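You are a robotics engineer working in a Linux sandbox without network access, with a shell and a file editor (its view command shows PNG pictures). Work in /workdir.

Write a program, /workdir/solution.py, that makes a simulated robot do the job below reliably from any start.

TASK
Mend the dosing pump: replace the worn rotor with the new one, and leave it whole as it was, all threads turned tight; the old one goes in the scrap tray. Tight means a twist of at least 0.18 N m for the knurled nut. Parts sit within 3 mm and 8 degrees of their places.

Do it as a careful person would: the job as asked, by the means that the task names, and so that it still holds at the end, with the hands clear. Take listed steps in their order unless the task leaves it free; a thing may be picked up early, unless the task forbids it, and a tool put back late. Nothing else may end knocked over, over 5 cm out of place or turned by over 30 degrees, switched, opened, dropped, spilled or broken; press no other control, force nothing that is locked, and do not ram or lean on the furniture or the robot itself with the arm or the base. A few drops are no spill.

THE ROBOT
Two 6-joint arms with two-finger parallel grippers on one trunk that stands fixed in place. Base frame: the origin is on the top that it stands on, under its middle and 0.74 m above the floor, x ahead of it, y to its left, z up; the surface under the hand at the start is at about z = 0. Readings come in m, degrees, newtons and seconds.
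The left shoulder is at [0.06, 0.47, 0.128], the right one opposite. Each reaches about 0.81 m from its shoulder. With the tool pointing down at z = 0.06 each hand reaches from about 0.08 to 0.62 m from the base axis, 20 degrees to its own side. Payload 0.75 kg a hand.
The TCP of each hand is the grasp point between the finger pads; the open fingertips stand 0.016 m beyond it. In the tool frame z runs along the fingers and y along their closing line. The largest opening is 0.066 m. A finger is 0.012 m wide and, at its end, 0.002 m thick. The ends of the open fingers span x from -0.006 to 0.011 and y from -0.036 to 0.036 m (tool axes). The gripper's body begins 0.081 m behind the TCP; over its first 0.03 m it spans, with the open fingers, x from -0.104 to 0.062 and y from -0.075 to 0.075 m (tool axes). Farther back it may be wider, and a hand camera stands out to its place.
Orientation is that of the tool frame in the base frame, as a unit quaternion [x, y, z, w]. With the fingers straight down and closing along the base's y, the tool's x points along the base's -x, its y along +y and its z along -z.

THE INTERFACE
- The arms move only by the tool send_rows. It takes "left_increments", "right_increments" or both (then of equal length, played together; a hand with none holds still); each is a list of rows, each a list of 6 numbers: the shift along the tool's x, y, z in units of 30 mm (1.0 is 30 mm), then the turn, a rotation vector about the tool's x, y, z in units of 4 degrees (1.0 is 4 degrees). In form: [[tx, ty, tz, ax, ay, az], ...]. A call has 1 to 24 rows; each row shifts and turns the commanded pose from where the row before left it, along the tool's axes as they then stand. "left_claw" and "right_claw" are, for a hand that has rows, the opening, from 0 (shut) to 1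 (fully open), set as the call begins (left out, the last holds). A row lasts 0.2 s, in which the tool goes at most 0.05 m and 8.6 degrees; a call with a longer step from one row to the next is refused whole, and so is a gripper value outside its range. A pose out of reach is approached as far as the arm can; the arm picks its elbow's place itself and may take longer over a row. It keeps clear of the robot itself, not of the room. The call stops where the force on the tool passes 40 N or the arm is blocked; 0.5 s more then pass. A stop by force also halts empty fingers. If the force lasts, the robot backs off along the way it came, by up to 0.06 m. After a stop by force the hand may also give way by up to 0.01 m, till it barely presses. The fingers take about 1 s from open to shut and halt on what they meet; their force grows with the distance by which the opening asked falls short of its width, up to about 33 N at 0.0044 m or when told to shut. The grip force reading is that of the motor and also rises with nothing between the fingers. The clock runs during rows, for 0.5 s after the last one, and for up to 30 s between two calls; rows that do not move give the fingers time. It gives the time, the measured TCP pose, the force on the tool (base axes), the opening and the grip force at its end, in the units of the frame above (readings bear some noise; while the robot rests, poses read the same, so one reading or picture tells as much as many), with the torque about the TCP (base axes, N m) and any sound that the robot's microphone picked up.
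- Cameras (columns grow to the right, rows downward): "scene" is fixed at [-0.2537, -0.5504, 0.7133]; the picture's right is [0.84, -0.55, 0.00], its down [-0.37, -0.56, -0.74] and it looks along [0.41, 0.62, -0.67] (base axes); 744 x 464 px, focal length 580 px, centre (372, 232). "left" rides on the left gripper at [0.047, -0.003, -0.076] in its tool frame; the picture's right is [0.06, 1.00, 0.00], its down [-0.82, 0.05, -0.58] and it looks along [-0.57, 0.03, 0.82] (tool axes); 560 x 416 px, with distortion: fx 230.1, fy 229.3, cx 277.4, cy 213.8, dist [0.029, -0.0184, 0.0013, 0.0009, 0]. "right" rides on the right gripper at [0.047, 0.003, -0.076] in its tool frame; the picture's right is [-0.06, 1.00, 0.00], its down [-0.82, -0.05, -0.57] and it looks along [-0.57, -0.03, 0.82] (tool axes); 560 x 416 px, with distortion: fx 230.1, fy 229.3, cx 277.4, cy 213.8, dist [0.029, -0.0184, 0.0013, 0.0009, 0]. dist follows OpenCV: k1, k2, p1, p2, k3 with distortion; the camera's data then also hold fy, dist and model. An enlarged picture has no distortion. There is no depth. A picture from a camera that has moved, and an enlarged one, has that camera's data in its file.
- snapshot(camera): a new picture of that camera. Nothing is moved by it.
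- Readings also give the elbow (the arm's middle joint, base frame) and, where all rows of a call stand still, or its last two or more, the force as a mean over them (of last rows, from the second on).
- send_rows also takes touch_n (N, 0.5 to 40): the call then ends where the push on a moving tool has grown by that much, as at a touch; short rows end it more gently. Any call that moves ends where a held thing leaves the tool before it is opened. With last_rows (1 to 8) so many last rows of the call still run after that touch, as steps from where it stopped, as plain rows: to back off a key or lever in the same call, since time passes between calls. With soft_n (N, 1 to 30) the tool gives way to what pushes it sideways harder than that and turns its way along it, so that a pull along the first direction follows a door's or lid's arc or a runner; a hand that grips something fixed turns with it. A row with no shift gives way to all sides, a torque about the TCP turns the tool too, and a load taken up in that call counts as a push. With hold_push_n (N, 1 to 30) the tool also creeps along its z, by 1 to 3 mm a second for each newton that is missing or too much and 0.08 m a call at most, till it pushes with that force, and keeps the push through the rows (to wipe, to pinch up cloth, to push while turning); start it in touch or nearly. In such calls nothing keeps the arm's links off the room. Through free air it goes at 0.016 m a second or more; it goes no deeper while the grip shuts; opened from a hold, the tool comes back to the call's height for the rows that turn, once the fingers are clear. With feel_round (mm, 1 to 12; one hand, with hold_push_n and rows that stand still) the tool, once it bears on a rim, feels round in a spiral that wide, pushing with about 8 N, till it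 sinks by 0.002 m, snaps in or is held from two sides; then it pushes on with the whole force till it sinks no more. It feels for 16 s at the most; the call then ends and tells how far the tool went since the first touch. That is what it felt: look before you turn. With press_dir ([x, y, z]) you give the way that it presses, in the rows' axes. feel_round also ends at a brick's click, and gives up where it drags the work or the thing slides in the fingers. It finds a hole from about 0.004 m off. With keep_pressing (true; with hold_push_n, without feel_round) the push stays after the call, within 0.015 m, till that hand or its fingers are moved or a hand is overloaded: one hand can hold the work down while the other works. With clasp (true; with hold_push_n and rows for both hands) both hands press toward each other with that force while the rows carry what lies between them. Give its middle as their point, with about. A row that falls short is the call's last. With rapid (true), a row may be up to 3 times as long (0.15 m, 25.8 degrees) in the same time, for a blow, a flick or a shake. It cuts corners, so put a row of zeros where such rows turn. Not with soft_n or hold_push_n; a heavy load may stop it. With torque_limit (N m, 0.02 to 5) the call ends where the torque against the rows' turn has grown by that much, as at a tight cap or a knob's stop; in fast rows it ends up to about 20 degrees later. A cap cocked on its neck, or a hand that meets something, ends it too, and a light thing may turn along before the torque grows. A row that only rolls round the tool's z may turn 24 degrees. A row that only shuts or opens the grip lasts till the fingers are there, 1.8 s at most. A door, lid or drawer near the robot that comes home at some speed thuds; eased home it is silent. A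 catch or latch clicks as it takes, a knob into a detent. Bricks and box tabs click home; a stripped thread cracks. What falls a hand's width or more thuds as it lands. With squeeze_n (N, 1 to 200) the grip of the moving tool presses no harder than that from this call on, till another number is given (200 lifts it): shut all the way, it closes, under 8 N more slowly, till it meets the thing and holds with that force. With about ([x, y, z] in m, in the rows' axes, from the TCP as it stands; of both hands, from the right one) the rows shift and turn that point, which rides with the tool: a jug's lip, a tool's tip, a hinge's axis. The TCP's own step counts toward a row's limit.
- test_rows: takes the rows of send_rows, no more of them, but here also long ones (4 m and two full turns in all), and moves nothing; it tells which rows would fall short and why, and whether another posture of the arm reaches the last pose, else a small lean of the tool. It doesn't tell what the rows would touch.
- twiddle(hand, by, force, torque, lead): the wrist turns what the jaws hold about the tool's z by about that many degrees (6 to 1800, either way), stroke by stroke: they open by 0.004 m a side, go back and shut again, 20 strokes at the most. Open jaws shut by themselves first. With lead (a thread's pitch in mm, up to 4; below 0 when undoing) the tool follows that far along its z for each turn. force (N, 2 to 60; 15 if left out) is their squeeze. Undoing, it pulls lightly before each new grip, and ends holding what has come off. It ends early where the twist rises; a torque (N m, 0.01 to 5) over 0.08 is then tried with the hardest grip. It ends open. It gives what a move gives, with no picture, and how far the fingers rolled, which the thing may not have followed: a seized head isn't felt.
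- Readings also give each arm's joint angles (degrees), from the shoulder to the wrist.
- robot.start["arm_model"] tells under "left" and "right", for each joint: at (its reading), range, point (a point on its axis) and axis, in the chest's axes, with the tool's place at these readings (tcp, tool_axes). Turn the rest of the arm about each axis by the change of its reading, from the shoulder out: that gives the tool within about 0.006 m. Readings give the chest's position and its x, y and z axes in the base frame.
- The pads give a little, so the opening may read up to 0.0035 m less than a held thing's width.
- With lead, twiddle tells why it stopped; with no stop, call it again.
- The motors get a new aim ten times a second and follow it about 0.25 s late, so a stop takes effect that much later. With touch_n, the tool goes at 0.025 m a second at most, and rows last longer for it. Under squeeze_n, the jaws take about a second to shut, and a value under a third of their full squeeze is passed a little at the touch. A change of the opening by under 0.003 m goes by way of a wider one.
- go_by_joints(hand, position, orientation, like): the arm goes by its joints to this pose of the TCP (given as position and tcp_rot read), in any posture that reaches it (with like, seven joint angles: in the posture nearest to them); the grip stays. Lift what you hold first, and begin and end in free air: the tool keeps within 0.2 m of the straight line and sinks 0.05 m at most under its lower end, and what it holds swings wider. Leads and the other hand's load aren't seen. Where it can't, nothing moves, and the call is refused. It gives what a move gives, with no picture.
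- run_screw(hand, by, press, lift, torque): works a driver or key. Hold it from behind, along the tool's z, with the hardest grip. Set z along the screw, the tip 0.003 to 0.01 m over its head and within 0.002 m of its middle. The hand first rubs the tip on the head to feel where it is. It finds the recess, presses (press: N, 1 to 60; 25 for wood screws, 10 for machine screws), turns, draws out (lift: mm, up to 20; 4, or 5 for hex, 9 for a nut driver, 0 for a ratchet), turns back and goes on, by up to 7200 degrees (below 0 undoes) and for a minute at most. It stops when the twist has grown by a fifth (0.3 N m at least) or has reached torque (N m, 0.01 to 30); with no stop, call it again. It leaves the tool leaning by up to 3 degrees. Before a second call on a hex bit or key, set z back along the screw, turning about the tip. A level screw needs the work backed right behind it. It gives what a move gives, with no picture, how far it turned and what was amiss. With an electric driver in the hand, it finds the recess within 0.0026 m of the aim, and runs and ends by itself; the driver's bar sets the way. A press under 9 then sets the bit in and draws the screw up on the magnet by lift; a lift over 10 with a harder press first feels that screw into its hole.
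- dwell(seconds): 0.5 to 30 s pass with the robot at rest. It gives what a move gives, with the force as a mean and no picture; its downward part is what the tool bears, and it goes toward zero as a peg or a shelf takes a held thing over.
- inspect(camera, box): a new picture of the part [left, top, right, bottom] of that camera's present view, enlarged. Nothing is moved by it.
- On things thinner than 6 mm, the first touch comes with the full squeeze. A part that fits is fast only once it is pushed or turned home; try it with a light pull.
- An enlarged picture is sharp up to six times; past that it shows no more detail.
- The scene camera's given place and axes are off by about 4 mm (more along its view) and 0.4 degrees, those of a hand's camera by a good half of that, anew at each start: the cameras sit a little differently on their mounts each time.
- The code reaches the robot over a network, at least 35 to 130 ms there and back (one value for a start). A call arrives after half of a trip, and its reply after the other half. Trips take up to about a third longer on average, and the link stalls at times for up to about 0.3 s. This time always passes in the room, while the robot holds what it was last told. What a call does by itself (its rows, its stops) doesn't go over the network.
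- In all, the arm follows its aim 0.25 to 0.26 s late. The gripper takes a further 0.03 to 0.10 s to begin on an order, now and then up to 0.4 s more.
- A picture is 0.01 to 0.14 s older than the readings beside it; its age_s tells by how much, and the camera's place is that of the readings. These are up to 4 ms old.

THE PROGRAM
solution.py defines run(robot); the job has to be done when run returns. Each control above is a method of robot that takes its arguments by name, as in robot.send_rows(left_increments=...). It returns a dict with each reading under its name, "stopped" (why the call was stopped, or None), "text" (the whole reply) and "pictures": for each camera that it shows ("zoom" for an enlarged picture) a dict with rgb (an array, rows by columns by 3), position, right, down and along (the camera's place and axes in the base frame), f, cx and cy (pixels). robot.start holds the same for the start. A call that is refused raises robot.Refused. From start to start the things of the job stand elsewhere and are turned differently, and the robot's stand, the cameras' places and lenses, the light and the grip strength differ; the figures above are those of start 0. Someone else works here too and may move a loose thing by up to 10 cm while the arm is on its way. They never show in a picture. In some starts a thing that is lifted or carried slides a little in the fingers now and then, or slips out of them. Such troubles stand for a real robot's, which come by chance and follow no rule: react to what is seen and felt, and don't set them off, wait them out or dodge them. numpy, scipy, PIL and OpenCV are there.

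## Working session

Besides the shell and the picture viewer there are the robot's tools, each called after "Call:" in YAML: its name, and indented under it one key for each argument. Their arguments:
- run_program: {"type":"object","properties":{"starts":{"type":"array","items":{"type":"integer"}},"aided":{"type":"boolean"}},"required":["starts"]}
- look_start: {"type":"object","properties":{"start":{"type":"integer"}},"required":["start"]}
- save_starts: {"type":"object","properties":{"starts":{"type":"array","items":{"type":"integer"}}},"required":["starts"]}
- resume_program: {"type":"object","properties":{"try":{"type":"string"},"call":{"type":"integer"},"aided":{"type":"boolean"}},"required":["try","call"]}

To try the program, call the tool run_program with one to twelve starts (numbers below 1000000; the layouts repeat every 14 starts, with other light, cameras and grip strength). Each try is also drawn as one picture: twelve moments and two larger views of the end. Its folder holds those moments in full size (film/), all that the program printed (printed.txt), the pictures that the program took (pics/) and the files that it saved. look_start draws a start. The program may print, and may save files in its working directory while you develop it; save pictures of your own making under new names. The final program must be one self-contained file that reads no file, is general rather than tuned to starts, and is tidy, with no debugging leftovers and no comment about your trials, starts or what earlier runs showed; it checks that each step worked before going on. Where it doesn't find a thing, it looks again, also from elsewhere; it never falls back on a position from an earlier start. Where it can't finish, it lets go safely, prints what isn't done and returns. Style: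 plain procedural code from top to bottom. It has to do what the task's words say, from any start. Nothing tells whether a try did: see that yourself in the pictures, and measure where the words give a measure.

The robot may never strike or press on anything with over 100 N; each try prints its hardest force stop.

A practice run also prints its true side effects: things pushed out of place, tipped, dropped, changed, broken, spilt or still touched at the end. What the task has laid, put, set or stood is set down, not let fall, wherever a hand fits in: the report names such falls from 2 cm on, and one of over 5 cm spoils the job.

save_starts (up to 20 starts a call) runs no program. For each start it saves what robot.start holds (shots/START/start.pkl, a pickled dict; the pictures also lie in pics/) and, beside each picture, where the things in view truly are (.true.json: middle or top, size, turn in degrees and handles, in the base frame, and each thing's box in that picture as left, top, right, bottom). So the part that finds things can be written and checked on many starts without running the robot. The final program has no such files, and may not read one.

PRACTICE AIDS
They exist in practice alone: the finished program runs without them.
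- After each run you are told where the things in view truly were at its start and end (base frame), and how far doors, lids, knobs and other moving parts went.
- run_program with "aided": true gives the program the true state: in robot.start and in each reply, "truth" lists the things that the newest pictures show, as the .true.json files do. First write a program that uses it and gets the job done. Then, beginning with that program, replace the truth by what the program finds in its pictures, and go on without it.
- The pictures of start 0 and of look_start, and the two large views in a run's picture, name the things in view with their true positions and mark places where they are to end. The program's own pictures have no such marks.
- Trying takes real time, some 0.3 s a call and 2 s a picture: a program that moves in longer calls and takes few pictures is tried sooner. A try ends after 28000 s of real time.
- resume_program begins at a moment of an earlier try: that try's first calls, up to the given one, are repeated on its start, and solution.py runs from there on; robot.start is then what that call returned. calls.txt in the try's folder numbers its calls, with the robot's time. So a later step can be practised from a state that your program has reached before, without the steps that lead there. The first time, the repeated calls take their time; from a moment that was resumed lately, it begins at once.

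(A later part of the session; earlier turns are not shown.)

```bash
cd /workdir; sed -n 1,420p solution.py
```

```text
"""Mend the dosing pump: nuts off, cover off, swap the rotor, cover on, nuts tight.

Lengths are in mm. A pose is a 4 x 4 matrix in the base frame. Things are found by fitting
the edges of simple solid models to pictures. The pump, which stands level on the bench, also
serves to measure how far each hand truly lies from its readings.
"""
from types import SimpleNamespace as Record

import cv2
import numpy as np
from numpy.linalg import inv, norm
from scipy.spatial import ConvexHull
from scipy.spatial.transform import Rotation


class Trouble(Exception):
    """A step that could not be done."""


def altered(record, **changes):
    return Record(**{**vars(record), **changes})


# ---------------------------------------------------------------- poses

def twist(v):
    """Pose from a shift and a rotation vector."""
    pose = np.eye(4)
    pose[:3, :3] = cv2.Rodrigues(np.array(v[3:], float))[0]
    pose[:3, 3] = v[:3]
    return pose


def untwist(pose):
    return np.r_[pose[:3, 3], Rotation.from_matrix(pose[:3, :3]).as_rotvec()]


def at(x=0, y=0, z=0, yaw=0):
    """A level pose; angles are in degrees."""
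    return twist([x, y, z, 0, 0, np.radians(yaw)])


def tipped(about_x=0, about_y=0):
    return twist([0, 0, 0, np.radians(about_x), np.radians(about_y), 0])


def from_axes(position, axes):
    return twist(np.r_[position, Rotation.from_matrix(np.transpose(axes)).as_rotvec()])


def apply(pose, points):
    return points @ pose[:3, :3].T + pose[:3, 3]


def yaw_of(pose):
    return np.degrees(np.arctan2(-pose[0, 1], pose[1, 1]))


def tilt_of(pose):
    return np.degrees(np.arccos(np.clip(pose[2, 2], -1, 1)))


def levelled(pose, z=None):
    return at(*pose[:2, 3], pose[2, 3] if z is None else z, yaw_of(pose))


def gap(a, b):
    """Level distance between two poses."""
    return norm(a[:2, 3] - b[:2, 3])


DOWN = tipped(about_y=180)


# ---------------------------------------------------------------- models

def lathe(profile, x=0, y=0, sides=32):
    """Corners of a round solid with this (radius, height) profile."""
    a = np.arange(sides) * 2 * np.pi / sides
    return np.vstack([np.c_[x + r * np.cos(a), y + r * np.sin(a), np.full(sides, z)] for r, z in profile])


def prism(footprint, heights):
    return np.vstack([np.c_[footprint, np.full(len(footprint), z)] for z in heights])


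def block(half_x, half_y, heights, corner=0):
    """Corners of a box, with its upright edges rounded by `corner`."""
    angles = np.radians(np.add.outer([0, 90, 180, 270], [1, 30, 60, 89] if corner else [45]).ravel())
    way = np.c_[np.cos(angles), np.sin(angles)]
    return prism(np.sign(way) * [half_x - corner, half_y - corner] + corner * way, heights)


def filled(low, high, step):
    """Points that fill a box."""
    sides = [np.linspace(a, b, int((b - a) / step + 1.5)) for a, b in zip(low, high)]
    return np.stack(np.meshgrid(*sides), -1).reshape(-1, 3)


def grid(reach, step):
    """Points that fill a level square."""
    return filled([-reach, -reach, 0], [reach, reach, 0], step)


def planes_of(solids):
    """The face planes of each convex solid, from its corners."""
    return [np.unique(ConvexHull(points).equations.round(4), axis=0) for points in solids]


def placed(solids, pose):
    return [planes @ inv(pose) for planes in solids]


def room(solids, points):
    """How far each point at least stays from the solids; below 0 inside one."""
    return np.min([(points @ planes[:, :3].T + planes[:, 3]).max(1) for planes in solids], axis=0)


def model(solids=(), glass=(), loops=(), hiders=()):
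    """Edge model of convex parts. Glass hides nothing, hiders show no edge, loops are bare edges."""
    ends, normals = [], []
    for points in [*solids, *glass]:
        hull = ConvexHull(points)
        face, k = np.nonzero(hull.neighbors > np.arange(len(hull.neighbors))[:, None])
        pair = hull.equations[np.c_[face, hull.neighbors[face, k]], :3]
        bent = (pair[:, 0] * pair[:, 1]).sum(1) < 0.9995
        ends.append(points[np.c_[hull.simplices[face, (k + 1) % 3], hull.simplices[face, (k + 2) % 3]]][bent])
        normals.append(pair[bent])
    for points in loops:
        ends.append(np.stack([points, np.roll(points, -1, 0)], 1)[:len(points) if len(points) > 2 else 1])
        normals.append(np.zeros_like(ends[-1]))
    return Record(ends=np.vstack(ends), normals=np.vstack(normals), opaque=planes_of([*solids, *hiders]),
                  bulk=planes_of([*solids, *glass, *hiders]), corners=np.vstack([*solids, *glass, *loops, *hiders]))


def pump_model():
    """The body, the rotor's housing, two studs, two hose ports and the base plate."""
    body = [block(52.15 + r, 42.15 + r, [z], r)
            for r, z in ((3.75, 4), (3.75, 62), (3.25, 63.9), (1.9, 65.3), (0.2, 65.8))]
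    solids = [np.vstack(body), lathe([(36.85, 66), (36.85, 84)], sides=48)]
    loops = [block(85, 60, [4]), lathe([(31, 84)], sides=48)]
    for side in (-1, 1):
        solids.append(lathe([(8.9, 66), (8.9, 84)], x=side * 46))
        solids.append(lathe([(3, 84), (3, 99), (1.8, 100)], x=side * 46, sides=20))
        for profile in ([(5.75, 20), (5.75, 45.9)], [(4, 45.9), (4, 53.5), (3.2, 59)]):
            solids.append(apply(at(side * 20, 0, 75.5) @ tipped(about_x=90), lathe(profile, sides=24)))
        loops += [lathe([(3.2, 5.5)], side * 73.2, y, 16) for y in (-47, 47)]
    return model(solids, loops=loops, hiders=[block(84.5, 59.5, [0, 3.5])])


def rotor_model():
    """The hub, two plates with a roller between them at each end, and the handle."""
    corner = np.array([[19.6, 4], [18.9, 5.75], [17.3, 6.5], [8.1, 8]])
    plate = np.vstack([corner * signs for signs in ([1, 1], [-1, 1], [-1, -1], [1, -1])])
    handle = np.vstack([block(10.55, 5.7, [15.8, 30.7]), block(9.95, 5.1, [31.3])])
    rollers = [lathe([(5.8, 2), (5.8, 13.8)], x, sides=24) for x in (-16, 16)]
    return model([block(8.1, 8.1, [0, 15.85]), prism(plate, [0, 2]), prism(plate, [13.8, 15.8]), handle, *rollers])


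def nut_model():
    """A stem under a fluted knob."""
    rims = [lathe([(r, z)], sides=24) for r, z in ((13, 20), (13, 30), (11.55, 31.5))]
    for rim in rims:
        rim[1::2, :2] *= 1 - 1 / rim[0, 0]
    return model([lathe([(6.9, 0), (6.9, 16)])], loops=[*rims, lathe([(4.3, 0)], sides=16)],
                 hiders=[lathe([(6.8, 16.1), (11.9, 20.1), (11.9, 30), (10.45, 31.4)], sides=24)])


def cover_model():
    """A clear plate with a dome and two holes."""
    return model(glass=[block(57, 38, [0, 4]), lathe([(19.85, 4.5), (19.85, 19.5)])],
                 loops=[lathe([(3.55, 2.4)], x, sides=16) for x in (-46, 46)])


def tray_model(half, height):
    wall = block(3, half - 3, [0, height]) + [half - 3.5, 0, 0]
    return model(loops=[block(half, half, [z], 10) for z in (0.5, height)],
                 hiders=[apply(at(yaw=yaw), wall) for yaw in (0, 90, 180, 270)])


def leaflet_model():
    return model([np.array([[x, y, z] for x in (-210, 210) for y, z in ((-96.5, 0), (96.5, 0), (52, 265))])])


def finger_corners(opening, back, margin=0):
    """Both fingers in the tool frame, from their tips to `back` mm behind the tips."""
    tip = np.array([[-1, 0, 15.5], [8.8, 0, 15.5], [8.8, 1.5, 15.5], [-1, 1.5, 15.5]])
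    flare = np.array([[-0.344, 0.089, -1], [0.21, 0.089, -1], [0.21, 0.403, -1], [-0.344, 0.403, -1]])
    tip = tip + margin * np.array([[-1, -1, 1], [1, -1, 1], [1, 1, 1], [-1, 1, 1]])
    corners = np.vstack([tip, tip + back * flare]) + [0, opening / 2, 0]
    return [corners, corners * [1, -1, 1]]


def own_solids(opening):
    """What of its own gripper a hand's camera sees: the fingers and their carriers."""
    carrier = block(26, 28, [-78, -42]) + [0, opening / 2 + 42, 0]
    return planes_of([*finger_corners(opening, 75, 1), carrier, carrier * [1, -1, 1]])


GRIPPER_BODY = [filled([-28, -75, -115], [28, 75, -80], 15), filled([-106, -28, -160], [62, 28, -80], 18),
                filled([-35, -35, -240], [35, 35, -160], 24)]
TRUNK = planes_of([lathe([(51, 0), (51, 62), (36, 105)], sides=12),
                   apply(at(30) @ tipped(about_y=-18), lathe([(17, 60), (20, 800)], sides=8))])
TRUNK_FOOT = model([lathe([(50, 0), (50, 42)], sides=48)], hiders=[lathe([(45, 42), (48, 58), (30, 95)], sides=12)])
ARM_FOOT = lathe([(110, 0), (110, 15), (60, 110)], sides=12)

STUD_X, STUD_TOP, SHAFT_TOP = 46, 100, 80
ROTOR_SEAT, COVER_SEAT, NUT_SEAT, NUT_FREE, PITCH = 66, 84, 88, 94, 1
TRAY_FLOOR = 4


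# ---------------------------------------------------------------- the things of the job

def like(*colour):
    """A tint that answers to this colour, however bright."""
    hue = np.diff(np.log(colour))
    return lambda logs: 2.5 * np.exp(-4 * ((np.diff(logs) - hue) ** 2).sum(-1) / (hue ** 2).sum())


def dark(logs):
    return -1.7 * logs.mean(-1)


def bright(logs):
    return 2.5 * logs.mean(-1)


def bluish(logs):
    return 6 * (logs[..., 2] - logs[..., 0])


def box_probes(half_x, half_y, z, inset, outset, pose=at()):
    """Pairs of points just inside and just outside a level rectangle."""
    probes = []
    for by in (-inset, outset):
        points = [[(side * (half_x + by), share * half_y, z), (share * half_x, side * (half_y + by), z)]
                  for side in (-1, 1) for share in (-0.8, -0.3, 0.3, 0.8)]
        probes.append(apply(pose, np.vstack(points)))
    return probes


def knob_probes(z, *places):
    """Pairs of points on and beside the knobs of nuts at these places."""
    return [np.vstack([lathe([(radius, z)], x, sides=10) for x in places]) for radius in (9, 21)]


def upright_grip(height, yaw, opening, width, rank=0):
    """A way to hold a standing part from above: the opening to come with, and the width when held."""
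    return Record(pose=at(z=height, yaw=yaw) @ DOWN, open=opening, width=width, rank=rank, lean=0)


def leaning_grips(height, leans, opening, width):
    """Ways to hold a part with the fingertips across its x axis, leaning about that axis."""
    return [Record(pose=at(z=height, yaw=90) @ tipped(about_y=side * lean) @ DOWN @ at(x=-3.5, z=-12),
                   open=opening, width=width, rank=3, lean=lean) for lean in leans for side in (-1, 1)]


def endwise_grips(length, tilt):
    """Ways to hold a part that lies at this tilt by its two ends, which sets it level."""
    return [Record(pose=at(z=length / 2) @ tipped(about_x=-tilt) @ at(yaw=yaw) @ DOWN @ at(x=-3.5, z=-12),
                   open=length + 18, width=length, rank=4, lean=tilt) for yaw in (0, 180)]


def new_thing(name, shape, tint, probes, step, symmetry, turns, enough=0.45, grips=(), seat=None, on=None, rests=(0,)):
    """A thing of the job. Its pose is given on the pump or hand that it is `on`, else in the base frame.

    It is sought every `step` mm and over `symmetry` degrees for a place where its tint is stronger at
    the inner probes than at the outer ones. There, its edges are fitted from each of `turns` on, and
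    a score of `enough` counts as seen. `rests` are the tilts at which it can rest, from standing to upside down.
    """
    return Record(name=name, shape=shape, tint=tint, probes=probes, step=step, symmetry=symmetry, round=symmetry < 90,
                  turns=sorted(turns, key=abs), enough=enough, grips=grips, seat=seat, rests=rests,
                  on=on, pose=None if on is None else seat, lost=False)


def list_things(cell):
    """Describe the things. Where they stand is not known yet, but for the parts that sit on the pump."""
    near = (-6, -3, 0, 3, 6)
    cell.pump = new_thing('pump', pump_model(), dark, knob_probes(NUT_SEAT + 26, -STUD_X, STUD_X),
                          step=4, symmetry=180, turns=np.add.outer([0, 180], near).ravel(), enough=0.36)
    face = at(0, -22.25, 132.5) @ tipped(about_x=60.7)
    cell.leaflet = new_thing('leaflet', leaflet_model(), bright, box_probes(210, 152, 0, 12, 14, face),
                             step=12, symmetry=360, turns=near, enough=0.6)
    cell.scrap = new_thing('scrap tray', tray_model(74.5, 29), like(210, 72, 68), box_probes(75, 75, 15, 14, 18),
                           step=8, symmetry=90, turns=near)
    cell.spares = new_thing('spares tray', tray_model(99.5, 13), like(235, 195, 62), box_probes(100, 100, 7, 12, 14),
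                            step=8, symmetry=90, turns=near)

    grips = [upright_grip(34, 0, 30, 11), upright_grip(37, 90, 38, 20.5, 1),
             *leaning_grips(25, (55, 90), 38, 20.5), *leaning_grips(8, (125, 140, 180), 58, 43)]
    rotor = dict(shape=rotor_model(), probes=box_probes(16, 6, 18, 4, 14), step=4, symmetry=180,
                 turns=(-14, -7, 0, 7, 14), enough=0.4, grips=grips, seat=at(z=ROTOR_SEAT), rests=(0, 90, 180))
    cell.new = new_thing('new rotor', tint=like(70, 115, 205), **rotor)
    cell.worn = new_thing('worn rotor', tint=like(150, 115, 80), on=cell.pump, **rotor)

    grips = [upright_grip(22, yaw, 56, 39, rank) for yaw, rank in zip(range(0, 360, 45), (1, 3, 0, 3) * 2)]
    cell.cover = new_thing('cover', cover_model(), bluish, box_probes(57, 38, 3, 6, 6), step=4, symmetry=360,
                           turns=near, enough=0.36, grips=grips, seat=at(z=COVER_SEAT), on=cell.pump)

    grips = [upright_grip(28, 0, 40, 25), *leaning_grips(26, (35, 55, 75), 42, 25),
             *leaning_grips(8, (125, 140, 180), 38, 13), *endwise_grips(31.5, 73), *endwise_grips(31.5, 90)]
    cell.nuts = [new_thing('nut', nut_model(), dark, knob_probes(26, 0), step=4, symmetry=30, turns=range(-15, 15, 4),
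                           enough=0.42, grips=grips, seat=at(x, 0, NUT_FREE), on=cell.pump, rests=(0, 73, 90, 180))
                 for x in (STUD_X, -STUD_X)]
    for nut in cell.nuts:
        nut.pose = levelled(nut.seat, NUT_SEAT)

    cell.parts = [cell.new, cell.worn, cell.cover, *cell.nuts]
    cell.things = [cell.pump, cell.leaflet, cell.scrap, cell.spares, *cell.parts]


def resting(part, tilt):
    """The pose of a part that touches the ground at this tilt, with its middle over the origin."""
    corners = apply(tipped(about_x=tilt), part.shape.corners)
    return at(0, -(corners[:, 1].min() + corners[:, 1].max()) / 2, -corners[:, 2].min()) @ tipped(about_x=tilt)


def toppled(part):
    """The tilt at which a part rests, or would if it were let go."""
    return min(part.rests, key=lambda rest: abs(rest - tilt_of(pose_of(part))))


def pose_of(thing):
    return thing.pose if thing.on is None else thing.on.pose @ thing.pose


def set_pose(thing, pose, on):
    thing.on, thing.pose = on, pose if on is None else inv(on.pose) @ pose


def corners_of(thing):
    return apply(pose_of(thing), thing.shape.corners)


def known(cell, but=()):
    """The things whose places are known."""
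    return [t for t in cell.things if (t.on or t).pose is not None and all(t is not other for other in but)]


# ---------------------------------------------------------------- seeing

def prepared(shot, pose):
    """A picture with its camera's pose and its edge maps."""
    rgb = shot['rgb'].astype(np.float32)
    fine = np.sqrt(cv2.GaussianBlur(rgb, (0, 0), 0.9) + 4)
    rough = cv2.GaussianBlur(fine, (0, 0), 1.2)
    gx, gy = cv2.Sobel(rough, -1, 1, 0) / 8, cv2.Sobel(rough, -1, 0, 1) / 8
    strength = (gx * gx + gy * gy).sum(2) + 0.09 ** 2
    grain = np.dstack([(gx * gx - gy * gy).sum(2) / strength, 2 * (gx * gy).sum(2) / strength])
    return Record(rgb=rgb, pose=pose, f=shot['f'], centre=np.array([shot['cx'], shot['cy']]) - 0.5,
                  size=np.array(rgb.shape[1::-1]), hiders=[], grain=cv2.GaussianBlur(grain, (0, 0), 1),
                  gx=cv2.Sobel(fine, -1, 1, 0) / 8, gy=cv2.Sobel(fine, -1, 0, 1) / 8)


def pixels(pic, points):
    seen = apply(inv(pic.pose), points)
    return seen[..., :2] / np.maximum(seen[..., 2:], 1) * pic.f + pic.centre


def on_level(pic, uv, z):
    """Where the rays through these pixels meet the level z."""
    rays = np.c_[(uv - pic.centre) / pic.f, np.ones(len(uv))] @ pic.pose[:3, :3].T
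    return pic.pose[:3, 3] + rays * ((z - pic.pose[2, 3]) / np.minimum(rays[:, 2:], -1e-3))


def sample(image, uv, beyond=0):
    return cv2.remap(image, uv.astype(np.float32), None, cv2.INTER_LINEAR, borderValue=beyond)


def hidden(solids, eye, points):
    """Which points have one of the solids between them and the eye."""
    points = points + 0.5 * (eye - points) / norm(eye - points, axis=1, keepdims=True)
    covered = np.zeros(len(points), bool)
    for planes in solids:
        start = points @ planes[:, :3].T + planes[:, 3] + 0.1
        slope = planes[:, :3] @ eye + planes[:, 3] + 0.1 - start
        crossing = -start / np.where(np.abs(slope) < 1e-9, 1e-9, slope)
        enter = np.where(slope < 0, crossing, 0).max(1).clip(0, None)
        covered |= enter < np.where(slope >= 0, crossing, 1).min(1).clip(None, 1)
    return covered


def outline(pic, shape, pose, step=4):
    """Points on a model's edges that should show in the picture, their normals in it, and their share of all."""
    eye = pic.pose[:3, 3]
    facing = np.einsum('ijk,ik->ij', shape.normals, apply(inv(pose), eye) - shape.ends[:, 0]) >= 0
    sharp = (shape.normals[:, 0] * shape.normals[:, 1]).sum(1) < 0.6
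    ends = apply(pose, shape.ends[(facing[:, 0] != facing[:, 1]) | (facing.all(1) & sharp)])
    along = np.diff(pixels(pic, ends), axis=1)[:, 0]
    length = norm(along, axis=1).clip(1e-6, 2000)
    marks = np.arange(step / 2, length.sum(), step)
    k = np.searchsorted(np.cumsum(length), marks)
    points = ends[k, 1] + (ends[k, 0] - ends[k, 1]) * ((np.cumsum(length)[k] - marks) / length[k])[:, None]
    uv = pixels(pic, points)
    bare = ~hidden(placed(shape.opaque, pose), eye, points)
    shown = bare & ((uv > 3) & (uv < pic.size - 4)).all(1)
    shown[shown] = ~hidden(pic.hiders, eye, points[shown])
    along = along[k[shown]]
    normals = along[:, ::-1] * [-1, 1] / norm(along, axis=1, keepdims=True)
    return points[shown], normals, shown.sum() / max(bare.sum(), 1)


def nearest_edges(pic, uv, normals, reach):
    """Offset along each normal to the likeliest edge, and how clear that edge is (0 to 1)."""
    steps = np.arange(-reach, reach + 0.01, 0.5)
    n = normals[:, None]
    t = n[..., ::-1] * [1, -1]
    tracks = [uv[:, None] + n * steps[:, None] + t * aside for aside in (-1.5, 0, 1.5)]
    gx, gy = (sum(sample(g, track) for track in tracks) / 3 for g in (pic.gx, pic.gy))
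    edge = norm(gx * n[..., :1] + gy * n[..., 1:], axis=2) - 1.5 * norm(gx * t[..., :1] + gy * t[..., 1:], axis=2)
    before, here, after = edge[:, :-2], edge[:, 1:-1], edge[:, 2:]
    peak = np.where((here >= before) & (here > after), here.clip(0), 0)
    best = (peak / (peak + 0.3) * np.exp(-1.4 * (steps[1:-1] / reach) ** 2)).argmax(1)
    k = np.arange(len(uv)), best
    between = (before[k] - after[k]) / np.minimum(before[k] - 2 * here[k] + after[k], -1e-6)
    return steps[best + 1] + 0.25 * between.clip(-1, 1), peak[k] ** 2 / (peak[k] ** 2 + 0.01)


def spread(shift, lift, tilt, yaw, pose=at()):
    """Covariance of a pose in its own axes, from mm and degrees along and about level and upright axes."""
```

```bash
cd /workdir; sed -n 420,860p solution.py
```

```text
    """Covariance of a pose in its own axes, from mm and degrees along and about level and upright axes."""
    axes = np.kron(np.eye(2), pose[:3, :3])
    return axes.T @ np.diag(np.r_[shift, shift, lift, np.radians([tilt, tilt, yaw])] ** 2) @ axes


def fit(pic, shape, guess, doubt, start=None):
    """Refine a pose till the model's edges lie on the picture's. The score is the share of them that do."""
    pose, prior = guess if start is None else start, inv(doubt)
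    for reach in (8, 6, 4, 3, 2, 2):
        points, normals, share = outline(pic, shape, pose)
        if len(points) < 25:
            return Record(pose=guess, guess=guess, doubt=doubt, score=0, share=0)
        offset, clear = nearest_edges(pic, pixels(pic, points), normals, reach)
        seen = apply(inv(pic.pose), points)
        pull = np.c_[normals, -(normals * seen[:, :2]).sum(1) / seen[:, 2]] * (pic.f / seen[:, 2:])
        pull = pull @ (inv(pic.pose) @ pose)[:3, :3]
        slope = np.c_[pull, np.cross(apply(inv(pose), points), pull)]
        step, away = np.zeros(6), untwist(inv(guess) @ pose)
        for _ in range(6):
            weight = clear / (1 + ((offset - slope @ step) / (0.25 * reach)) ** 2) ** 2 / 4
            certainty = slope.T @ (slope * weight[:, None]) + prior
            step = np.linalg.solve(certainty, slope.T @ (weight * offset) - prior @ away)
        pose = pose @ twist(step)
    return Record(pose=pose, guess=guess, doubt=inv(certainty), share=share,
                  score=np.mean(clear * (np.abs(offset - slope @ step) < 1)))


def best_shift(pic, shape, guess, shifts):
    """How well a model's edges agree with the picture at the best of these shifts (in base axes), and that pose."""
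    points, normals, _ = outline(pic, shape, guess, 7)
    if len(points) < 12:
        return -1, guess
    wanted = np.c_[normals[:, 0] ** 2 - normals[:, 1] ** 2, 2 * normals[:, 0] * normals[:, 1]]
    scores = np.einsum('ijk,jk->i', sample(pic.grain, pixels(pic, points + shifts[:, None])), wanted) / len(points)
    return scores.max(), at(*shifts[scores.argmax()]) @ guess


def slide(pic, shape, guesses, shifts, keep):
    """The `keep` best guesses, each at its best shift."""
    tries = sorted((best_shift(pic, shape, guess, shifts) for guess in guesses), key=lambda t: -t[0])
    return [pose for _, pose in tries[:keep]]


def varied(pic, shape, pose, change):
    """A changed pose whose middle stays on the same line of sight."""
    changed = pose @ twist(change)
    was, now = (apply(p, shape.corners.mean(0)) - pic.pose[:3, 3] for p in (pose, changed))
    return at(*was * (norm(now) / norm(was)) - now) @ changed


def merit(found):
    return found.score * min(found.share / 0.3, 1)


def search(pic, shape, guesses, reach, doubt, keep=3):
    """Best fit from several guesses, each of which may be off by `reach` mm on the level and as `doubt` tells."""
    eye, space = pic.pose[:3, 3], surroundings(shape, guesses[0], reach)
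    pic = altered(pic, hiders=[planes for planes in pic.hiders if hidden([planes], eye, space).any()])
    step = 2.5 * norm(guesses[0][:3, 3] - eye) / pic.f
    starts = [guesses[0]] + slide(pic, shape, guesses, grid(reach, max(step, reach / 35)), keep)
    best = max((fit(pic, shape, pose, doubt) for pose in starts), key=merit)
    for changes in np.random.default_rng(0).multivariate_normal(np.zeros(6), doubt, (2, 20), check_valid='ignore'):
        if 0.15 < best.score < 0.78:
            others = [varied(pic, shape, best.pose, change) for change in changes]
            starts = slide(pic, shape, others, grid(5 * step, 0.7 * step), 2)
            best = max([best] + [fit(pic, shape, best.guess, doubt, pose) for pose in starts], key=merit)
    return best


def surroundings(shape, pose, reach):
    """Points that fill the space in and round a model."""
    low, high = shape.corners.min(0) - [reach, reach, 0], shape.corners.max(0) + [reach, reach, 0]
    return apply(pose, filled(low, high, max(high - low) / 14))


def tint_map(pic, thing):
    """How strongly each pixel has the thing's tint; no number where the thing would be hidden."""
    tint = cv2.GaussianBlur(thing.tint(np.log(pic.rgb + 8)).astype(np.float32), (0, 0), 1)
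    uv = np.dstack(np.meshgrid(*[np.arange(1.5, n, 4) for n in pic.size]))
    behind = hidden(pic.hiders, pic.pose[:3, 3], on_level(pic, uv.reshape(-1, 2), thing.probes[0][:, 2].mean() + 2))
    tint[cv2.resize(behind.reshape(uv.shape[:2]).astype(np.uint8), tint.shape[::-1]) > 0] = np.nan
    return tint


def contrast(pic, tint, thing, spots, yaw):
    """For the thing at each spot, by how much the tint at each inner probe passes that at the outer one."""
    inside, outside = (sample(tint, pixels(pic, apply(at(yaw=yaw), p) + spots[:, None]), np.nan) for p in thing.probes)
    return np.tanh(inside - outside)


def has_tint(pic, tint, thing, pose):
    """Whether the tint is stronger within the outline of the thing at this pose than round it."""
    hull = cv2.convexHull(pixels(pic, apply(pose, thing.shape.corners)).clip(-9999, 9999).astype(np.int32))
    within = cv2.fillConvexPoly(np.zeros(tint.shape, np.uint8), hull, 1)
    width = 2 * int(np.sqrt(within.sum()) / 6) + 5
    around = cv2.dilate(within, np.ones((width, width))) - within
    inner, outer = (tint[(mask > 0) & np.isfinite(tint)] for mask in (within, around))
    return min(len(inner), len(outer)) > 9 and np.percentile(inner, 70) - np.median(outer) > 0.25


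def peaks(scored, apart, count):
    """The best of these (score, pose) pairs, leaving out those within `apart` mm of a better one's place and turn."""
    kept = []
    for score, pose in sorted(scored, key=lambda t: -t[0]):
        if len(kept) < count and all(gap(pose, p) > apart or abs(pose[:2, 0] @ p[:2, 0]) < 0.94 for _, p in kept):
            kept.append((score, pose))
    return kept


def likely_places(pic, tint, thing, middle, reach):
    """Up to four places round `middle` where the picture shows the thing's tint and edges in the thing's form."""
    spots, scored = middle + grid(reach, max(thing.step, reach / 88)), []
    turn = np.degrees(thing.step / norm(thing.probes[0][:, :2], axis=1).max())
    for yaw in np.arange(0, thing.symmetry, turn):
        score = np.nan_to_num(contrast(pic, tint, thing, spots, yaw)).mean(1)
        image = score.reshape(round(len(spots) ** 0.5), -1).astype(np.float32)
        tops = np.nonzero((image == cv2.dilate(image, np.ones((7, 7)))).ravel() & (score > 0.2))[0]
        scored += [(score[k], at(*spots[k], yaw)) for k in tops[np.argsort(-score[tops])[:40]]]
    ranked, shifts = [], grid(2.5 * thing.step, thing.step / 3)
    for score, pose in peaks(scored, 4 * thing.step, 100):
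        agreement, pose = max((best_shift(pic, thing.shape, pose @ at(yaw=k * turn), shifts)
                               for k in (0, -0.5, 0.5, -1, 1)), key=lambda t: t[0])
        ranked.append((score + 2 * max(agreement, 0), pose))
    ranked = peaks(ranked, 5 * thing.step, 4)
    return [pose for score, pose in ranked if score > 0.7 * ranked[0][0]]


def camera_pose(shot):
    return from_axes(np.array(shot['position']) * 1000, [shot['right'], shot['down'], shot['along']])


# ---------------------------------------------------------------- the arms

JOINTS = [0, 1, 3, 4, 5, 6]
DEAD_BAND = np.radians([0.18, 0.85, 0.3, 0.12, 0.22, 0.18])
FULL_OPENING, FULL_SQUEEZE, LIGHT_SQUEEZE = 66, 200, 14
WRIST_RANGE = 145


def new_hand(cell, name):
    """A hand's state. Its error is six joint offsets and a shift; its pose is where the tool truly is."""
    start = cell.robot.start
    arm, chest = start['arm_model'][name], np.array(start['chest position'])
    axes = np.array(arm['axis'])[JOINTS]
    hand = Record(cell=cell, name=name, zero=np.radians(arm['at'])[JOINTS], limits=np.radians(arm['range'])[JOINTS],
                  points=(np.array(arm['point'])[JOINTS] + chest) * 1000, axes=axes / norm(axes, axis=1, keepdims=True),
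                  tool=from_axes((arm['tcp'] + chest) * 1000, arm['tool_axes']),
                  error=np.zeros(9), doubt=np.diag(np.r_[np.radians([3] * 6), 8, 8, 8] ** 2),
                  measured_at=None, part=None, grip=None)
    note(hand, start)
    hand.aim = hand.q
    hand.foot = at(*hand.points[0, :2])
    hand.parking = choose_parking(hand)
    hand.lens = prepared(start['pictures'][name], None)
    hand.mount = inv(hand.pose) @ camera_pose(start['pictures'][name])
    return hand


def forward(hand, q):
    """Tool pose, Jacobian and the joints' places at these joint angles."""
    pose, axes, points = np.eye(4), [], []
    for axis, point, angle in zip(hand.axes, hand.points, q - hand.zero):
        axes.append(pose[:3, :3] @ axis)
        points.append(apply(pose, point))
        link = twist(np.r_[point, axis * angle])
        link[:3, 3] -= link[:3, :3] @ point
        pose = pose @ link
    pose = pose @ hand.tool
    return pose, np.vstack([np.cross(axes, pose[:3, 3] - np.array(points)).T, np.transpose(axes)]), points


def solve(hand, pose, q):
    """Joint angles near q for this pose, or None."""
    scale = np.r_[[1 / 300] * 3, 1, 1, 1]
    for _ in range(25):
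        here, slope, _ = forward(hand, q)
        miss = np.r_[pose[:3, 3] - here[:3, 3], untwist(pose @ inv(here))[3:]] * scale
        if norm(miss) < 1e-5:
            return q
        step = np.linalg.lstsq(slope * scale[:, None], miss, rcond=1e-4)[0]
        q = q + step * min(1, 0.4 / np.abs(step).max())
    return None


def note(hand, reply):
    """Take over the readings of a reply."""
    pose = twist(np.r_[np.array(reply[hand.name + '_position']) * 1000,
                       Rotation.from_quat(reply[hand.name + '_tcp_rot']).as_rotvec()])
    q = np.radians(reply[hand.name + '_joint angles'])[JOINTS]
    finer = solve(hand, pose, q)
    hand.q = q if finer is None else finer
    hand.pose = tool_pose(hand, hand.q)
    hand.opening = reply[hand.name + '_opening'] * 1000
    hand.twist = reply[hand.name + '_moment'][2]


def tool_pose(hand, q):
    """Where the tool truly is at these readings."""
    return at(*hand.error[6:]) @ forward(hand, q + hand.error[:6])[0]


def bearing(hand, pose):
    """The direction from an arm's foot to a pose; at this yaw, the wrist is in the middle of its range."""
    return np.degrees(np.arctan2(*(pose[:2, 3] - hand.foot[:2, 3])[::-1]))


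def posture(hand, pose, near=None):
    """The readings at which the tool truly has this pose, or None if it is out of reach."""
    if near is None:
        way = bearing(hand, pose)
        turns = np.array([way - bearing(hand, hand.tool), (yaw_of(pose) - way + 180) % 360 - 180])
        turns *= np.sign(hand.axes[[0, 5], 2])
        near = np.radians([np.degrees(hand.zero[0]) + turns[0], 15, 85, 0, 80, turns[1]])
    q = solve(hand, at(*-hand.error[6:]) @ pose, near + hand.error[:6])
    if q is None:
        return None
    q = (q - hand.error[:6] + np.pi) % (2 * np.pi) - np.pi
    spare = np.radians([3, 3, 12, 3, 3, 3])
    return q if (q > hand.limits[:, 0] + spare).all() and (q < hand.limits[:, 1] - spare).all() else None


def send(hand, rows, **options):
    """Play rows and tell whether they were stopped. Raises Trouble if the held part has left the fingers."""
    reply = hand.cell.robot.send_rows(**{hand.name + '_increments': np.array(rows, float).tolist()}, **options)
    note(hand, reply)
    empty = hand.part is not None and hand.opening < 0.5 * hand.grip.width
    if reply['stopped'] or empty:
        hand.aim = hand.q
    if empty:
        part = let_go(hand)
        part.lost = True
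        raise Trouble(f'the {part.name} has left the fingers')
    return bool(reply['stopped'])


def let_go(hand, on=None):
    """Note that the held part is no longer in the hand, and give it."""
    part, hand.part = hand.part, None
    set_pose(part, pose_of(part), on)
    return part


def rows_between(hand, aims):
    poses = [forward(hand, q)[0] for q in aims]
    return [untwist(inv(a) @ b) / np.r_[[30] * 3, [np.radians(4)] * 3] for a, b in zip(poses, poses[1:])]


def drive(hand, path, **options):
    """Play a list of joint readings, and tell whether it was stopped.

    Friction holds each joint anywhere within a dead band round its aim. So each aim leads by that
    band, on the side that the joint moves to.
    """
    for first in range(0, len(path), 24):
        was, slack = hand.q, np.clip(hand.aim - hand.q, -DEAD_BAND, DEAD_BAND)
        aims = [was + slack]
        for q in path[first:first + 24]:
            slack = np.where(np.abs(q - was) > np.radians(0.04), DEAD_BAND * np.sign(q - was), slack)
            aims.append(q + slack)
            was = q
        if send(hand, rows_between(hand, aims), **options):
            return True
        hand.aim = hand.q + np.clip(aims[-1] - hand.q, -DEAD_BAND, DEAD_BAND)
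    return False


def line(hand, start, goal, step):
    """Joint readings along a straight line from the readings `start` to the goal, or None."""
    end = posture(hand, goal)
    if end is None:
        return None
    poses = [tool_pose(hand, q) for q in np.linspace(start, end, 9)]
    origin, turn = poses[0][:3, 3], 8 * max(norm(untwist(inv(a) @ b)[3:]) for a, b in zip(poses, poses[1:]))
    swing = np.abs(end - start).max()
    count = int(max(norm(goal[:3, 3] - origin) / step, np.degrees(turn) / 5.5, np.degrees(swing) / 7)) + 1
    path = []
    for share in np.arange(1, count + 1) / count:
        near = start + share * (end - start)
        pose = tool_pose(hand, near)
        pose[:3, 3] = origin + share * (goal[:3, 3] - origin)
        q = posture(hand, pose, near)
        path.append(near if q is None else q)
    return path


def move(hand, goal, step=22, **options):
    """Go straight to the goal in rows of `step` mm, and tell whether the hand was stopped."""
    path = line(hand, hand.q, goal, step)
    if path is None:
        raise Trouble(f'a pose is out of the reach of the {hand.name} hand')
    return drive(hand, path, **options)


def settle(hand, goal, within=0.8, tries=4):
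    """Nudge the tool till it stands at the goal."""
    for _ in range(tries):
        miss = untwist(inv(goal) @ hand.pose)
        if norm(miss[:2]) < within and abs(miss[2]) < 1 + within and np.degrees(norm(miss[3:])) < 0.4 + within:
            return
        move(hand, goal, step=8)


def set_claw(hand, width, squeeze=FULL_SQUEEZE, then=()):
    """Set the fingers, with the aim back where the hand stands lest the joints creep on; then play more rows."""
    rows = rows_between(hand, [hand.aim, hand.q]) + [[0] * 6] * (2 if width and len(then) else 4) + list(then)
    hand.aim = hand.q
    return send(hand, rows, squeeze_n=squeeze, **{hand.name + '_claw': float(min(width / FULL_OPENING, 1))})


def wrist_angle(hand):
    """The wrist's roll in degrees, clockwise as seen from above."""
    return -np.degrees(hand.q[5]) * np.sign(hand.axes[5, 2])


def roll(hand, degrees, width=None, squeeze=FULL_SQUEEZE):
    """Turn the wrist alone, after setting the fingers if a width is given. Gives how far it turned."""
    before, count = wrist_angle(hand), int(abs(degrees) / 22) + 1
    rows = [[0, 0, 0, 0, 0, degrees / count / 4]] * count
    send(hand, rows) if width is None else set_claw(hand, width, squeeze, rows)
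    hand.aim = np.r_[hand.aim[:5], hand.q[5]]
    return wrist_angle(hand) - before


def arm_solids(hand):
    """Rough solids round an arm as it stands."""
    ball = lathe([(30, -40), (50, 0), (30, 40)], sides=8)
    joints = forward(hand, hand.q + hand.error[:6])[2]
    links = [np.vstack([joints[a] + ball, joints[b] + ball]) for a, b in ((1, 2), (2, 4))]
    return planes_of(links + [apply(hand.pose, part) for part in GRIPPER_BODY + finger_corners(hand.opening, 75, 5)])


def fixed_solids(cell):
    return TRUNK + planes_of([apply(hand.foot, ARM_FOOT) for hand in cell.hands])


# ---------------------------------------------------------------- getting about

def bulk_of(things):
    return [planes for t in things for planes in placed(t.shape.bulk, pose_of(t))]


def obstacles(cell, but=()):
    return fixed_solids(cell) + bulk_of(known(cell, but))


def clearance(solids, tool, opening, margin, load=None):
    """The room to spare round a gripper at this pose, if it and its load are to keep `margin`."""
    slim = [side for back in range(0, 90, 6) for side in finger_corners(opening, back)]
    if load is not None:
        slim.append(apply(load.pose, surroundings(load.shape, at(), 0)))
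    body = apply(tool, np.vstack(GRIPPER_BODY))
    return min(room(solids, np.vstack([apply(tool, np.vstack(slim)), body])).min(), body[:, 2].min() - 8) - margin


def raised(pose, z):
    return at(z=max(z - pose[2, 3], 0)) @ pose


def outward(hand, pose, by):
    """A pose shifted away from an arm's foot."""
    return at(*apply(at(yaw=bearing(hand, pose)), np.array([by, 0, 0]))) @ pose


def above(hand, pose, z):
    """A pose raised to the height z, and drawn back as far as the arm's reach asks."""
    poses = [outward(hand, raised(pose, z), -back) for back in (0, 10, 25, 45)]
    return next((p for p in poses if z > pose[2, 3] and posture(hand, p) is not None), poses[0])


def choose_parking(hand):
    """A resting pose at which the arm hides little of the bench from the scene camera."""
    bench, eye = filled([-100, -350, 0], [350, 350, 0], 40), hand.cell.scene.pose[:3, 3]
    costs = []
    for reach, splay in ((220, 0), (260, 25), (300, 50)):
        pose = hand.foot @ at(yaw=splay * np.sign(hand.foot[1, 3])) @ at(reach, 0, 300) @ DOWN
        arm = altered(hand, q=posture(hand, pose), pose=pose)
        costs.append((hidden(arm_solids(arm), eye, bench).mean() + splay / 1000, pose))
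    return min(costs, key=lambda cost: cost[0])[1]


def travel(hand, goal):
    """Go up, across and down to the goal, by the lowest way that is clear. The other hand makes way first."""
    for other in hand.cell.hands:
        if other is not hand and gap(other.pose, other.parking) > 80 and gap(goal, hand.parking) > 80:
            travel(other, other.parking)
    solids, routes = obstacles(hand.cell, [hand.part]), []
    for z in (60, 85, 110, 135, 150, 165, 200, 250, 300):
        up, over = above(hand, hand.pose, z), above(hand, goal, z)
        start = posture(hand, up, hand.q) if z > hand.pose[2, 3] else hand.q
        path = None if start is None else line(hand, start, over, 20)
        if path is not None:
            spare = min(clearance(solids, tool_pose(hand, q), hand.opening, 12, hand.part) for q in path)
            routes.append((round(spare), up, over))
            if spare > 0:
                break
    if not routes:
        raise Trouble(f'a pose is out of the reach of the {hand.name} hand')
    _, up, over = max(routes, key=lambda route: route[0])
    for pose, step in ((up, 12), (over, 22), (goal, 12)):
        if norm(untwist(inv(pose) @ hand.pose) * [1, 1, 1, 57, 57, 57]) > 4 and move(hand, pose, step):
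            raise Trouble(f'the {hand.name} hand was stopped on its way')


# ---------------------------------------------------------------- finding things

def look(cell, hand, points, thing=None, margin=12):
    """An enlarged picture of these points from a hand's camera, or with no hand from the scene camera.

    It comes with the solids that may hide the thing looked for.
    """
    lens = cell.scene if hand is None else altered(hand.lens, pose=hand.pose @ hand.mount)
    uv = pixels(lens, points).clip(0, lens.size)
    half = lens.size / 2 * np.clip(((np.ptp(uv, axis=0) + 2 * margin) / lens.size).max(), 1 / 5, 1)
    middle = ((uv.min(0) + uv.max(0)) / 2).clip(half, lens.size - half)
    reply = cell.robot.inspect(camera='scene' if hand is None else hand.name,
                               box=[int(round(v)) for v in (*(middle - half), *(middle + half))])
    pic = prepared(reply['pictures']['zoom'], lens.pose)
    pic.hiders = fixed_solids(cell) + [s for t in known(cell, [thing]) for s in placed(t.shape.opaque, pose_of(t))]
    for arm in cell.hands:
        pic.hiders += placed(own_solids(arm.opening), arm.pose) if arm is hand else arm_solids(arm)
    return pic


def measure_scene(cell):
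    """Set the scene camera's place right by the foot of the robot's own trunk."""
    pic = look(cell, None, TRUNK_FOOT.corners, margin=25)
    pic.hiders = [s for hand in cell.hands for s in arm_solids(hand)]
    found = search(pic, TRUNK_FOOT, [at()], 35, spread(10, 0.1, 0.1, 0.1))
    if found.score > 0.5 and found.share > 0.5:
        cell.scene.pose = at(*-found.pose[:2, 3]) @ cell.scene.pose


def measure_mount(hand):
    """Find where the camera sits on the hand from the outline of the fingers."""
    fingers = finger_corners(hand.opening, 30)
    shape = model(loops=[corners[list(edge)] for corners in fingers for edge in ((0, 1), (1, 2), (0, 4), (2, 6))])
    pic = look(hand.cell, hand, apply(hand.pose, np.vstack(finger_corners(hand.opening, 15))), margin=15)
    pic.hiders = []
    found = search(pic, shape, [hand.pose @ at(z=z) for z in (0, -5, -2.5, 2.5, 5)], 8, spread(4, 4, 0.15, 0.25))
    if found.score > 0.6:
        hand.mount = inv(found.pose) @ pic.pose
```

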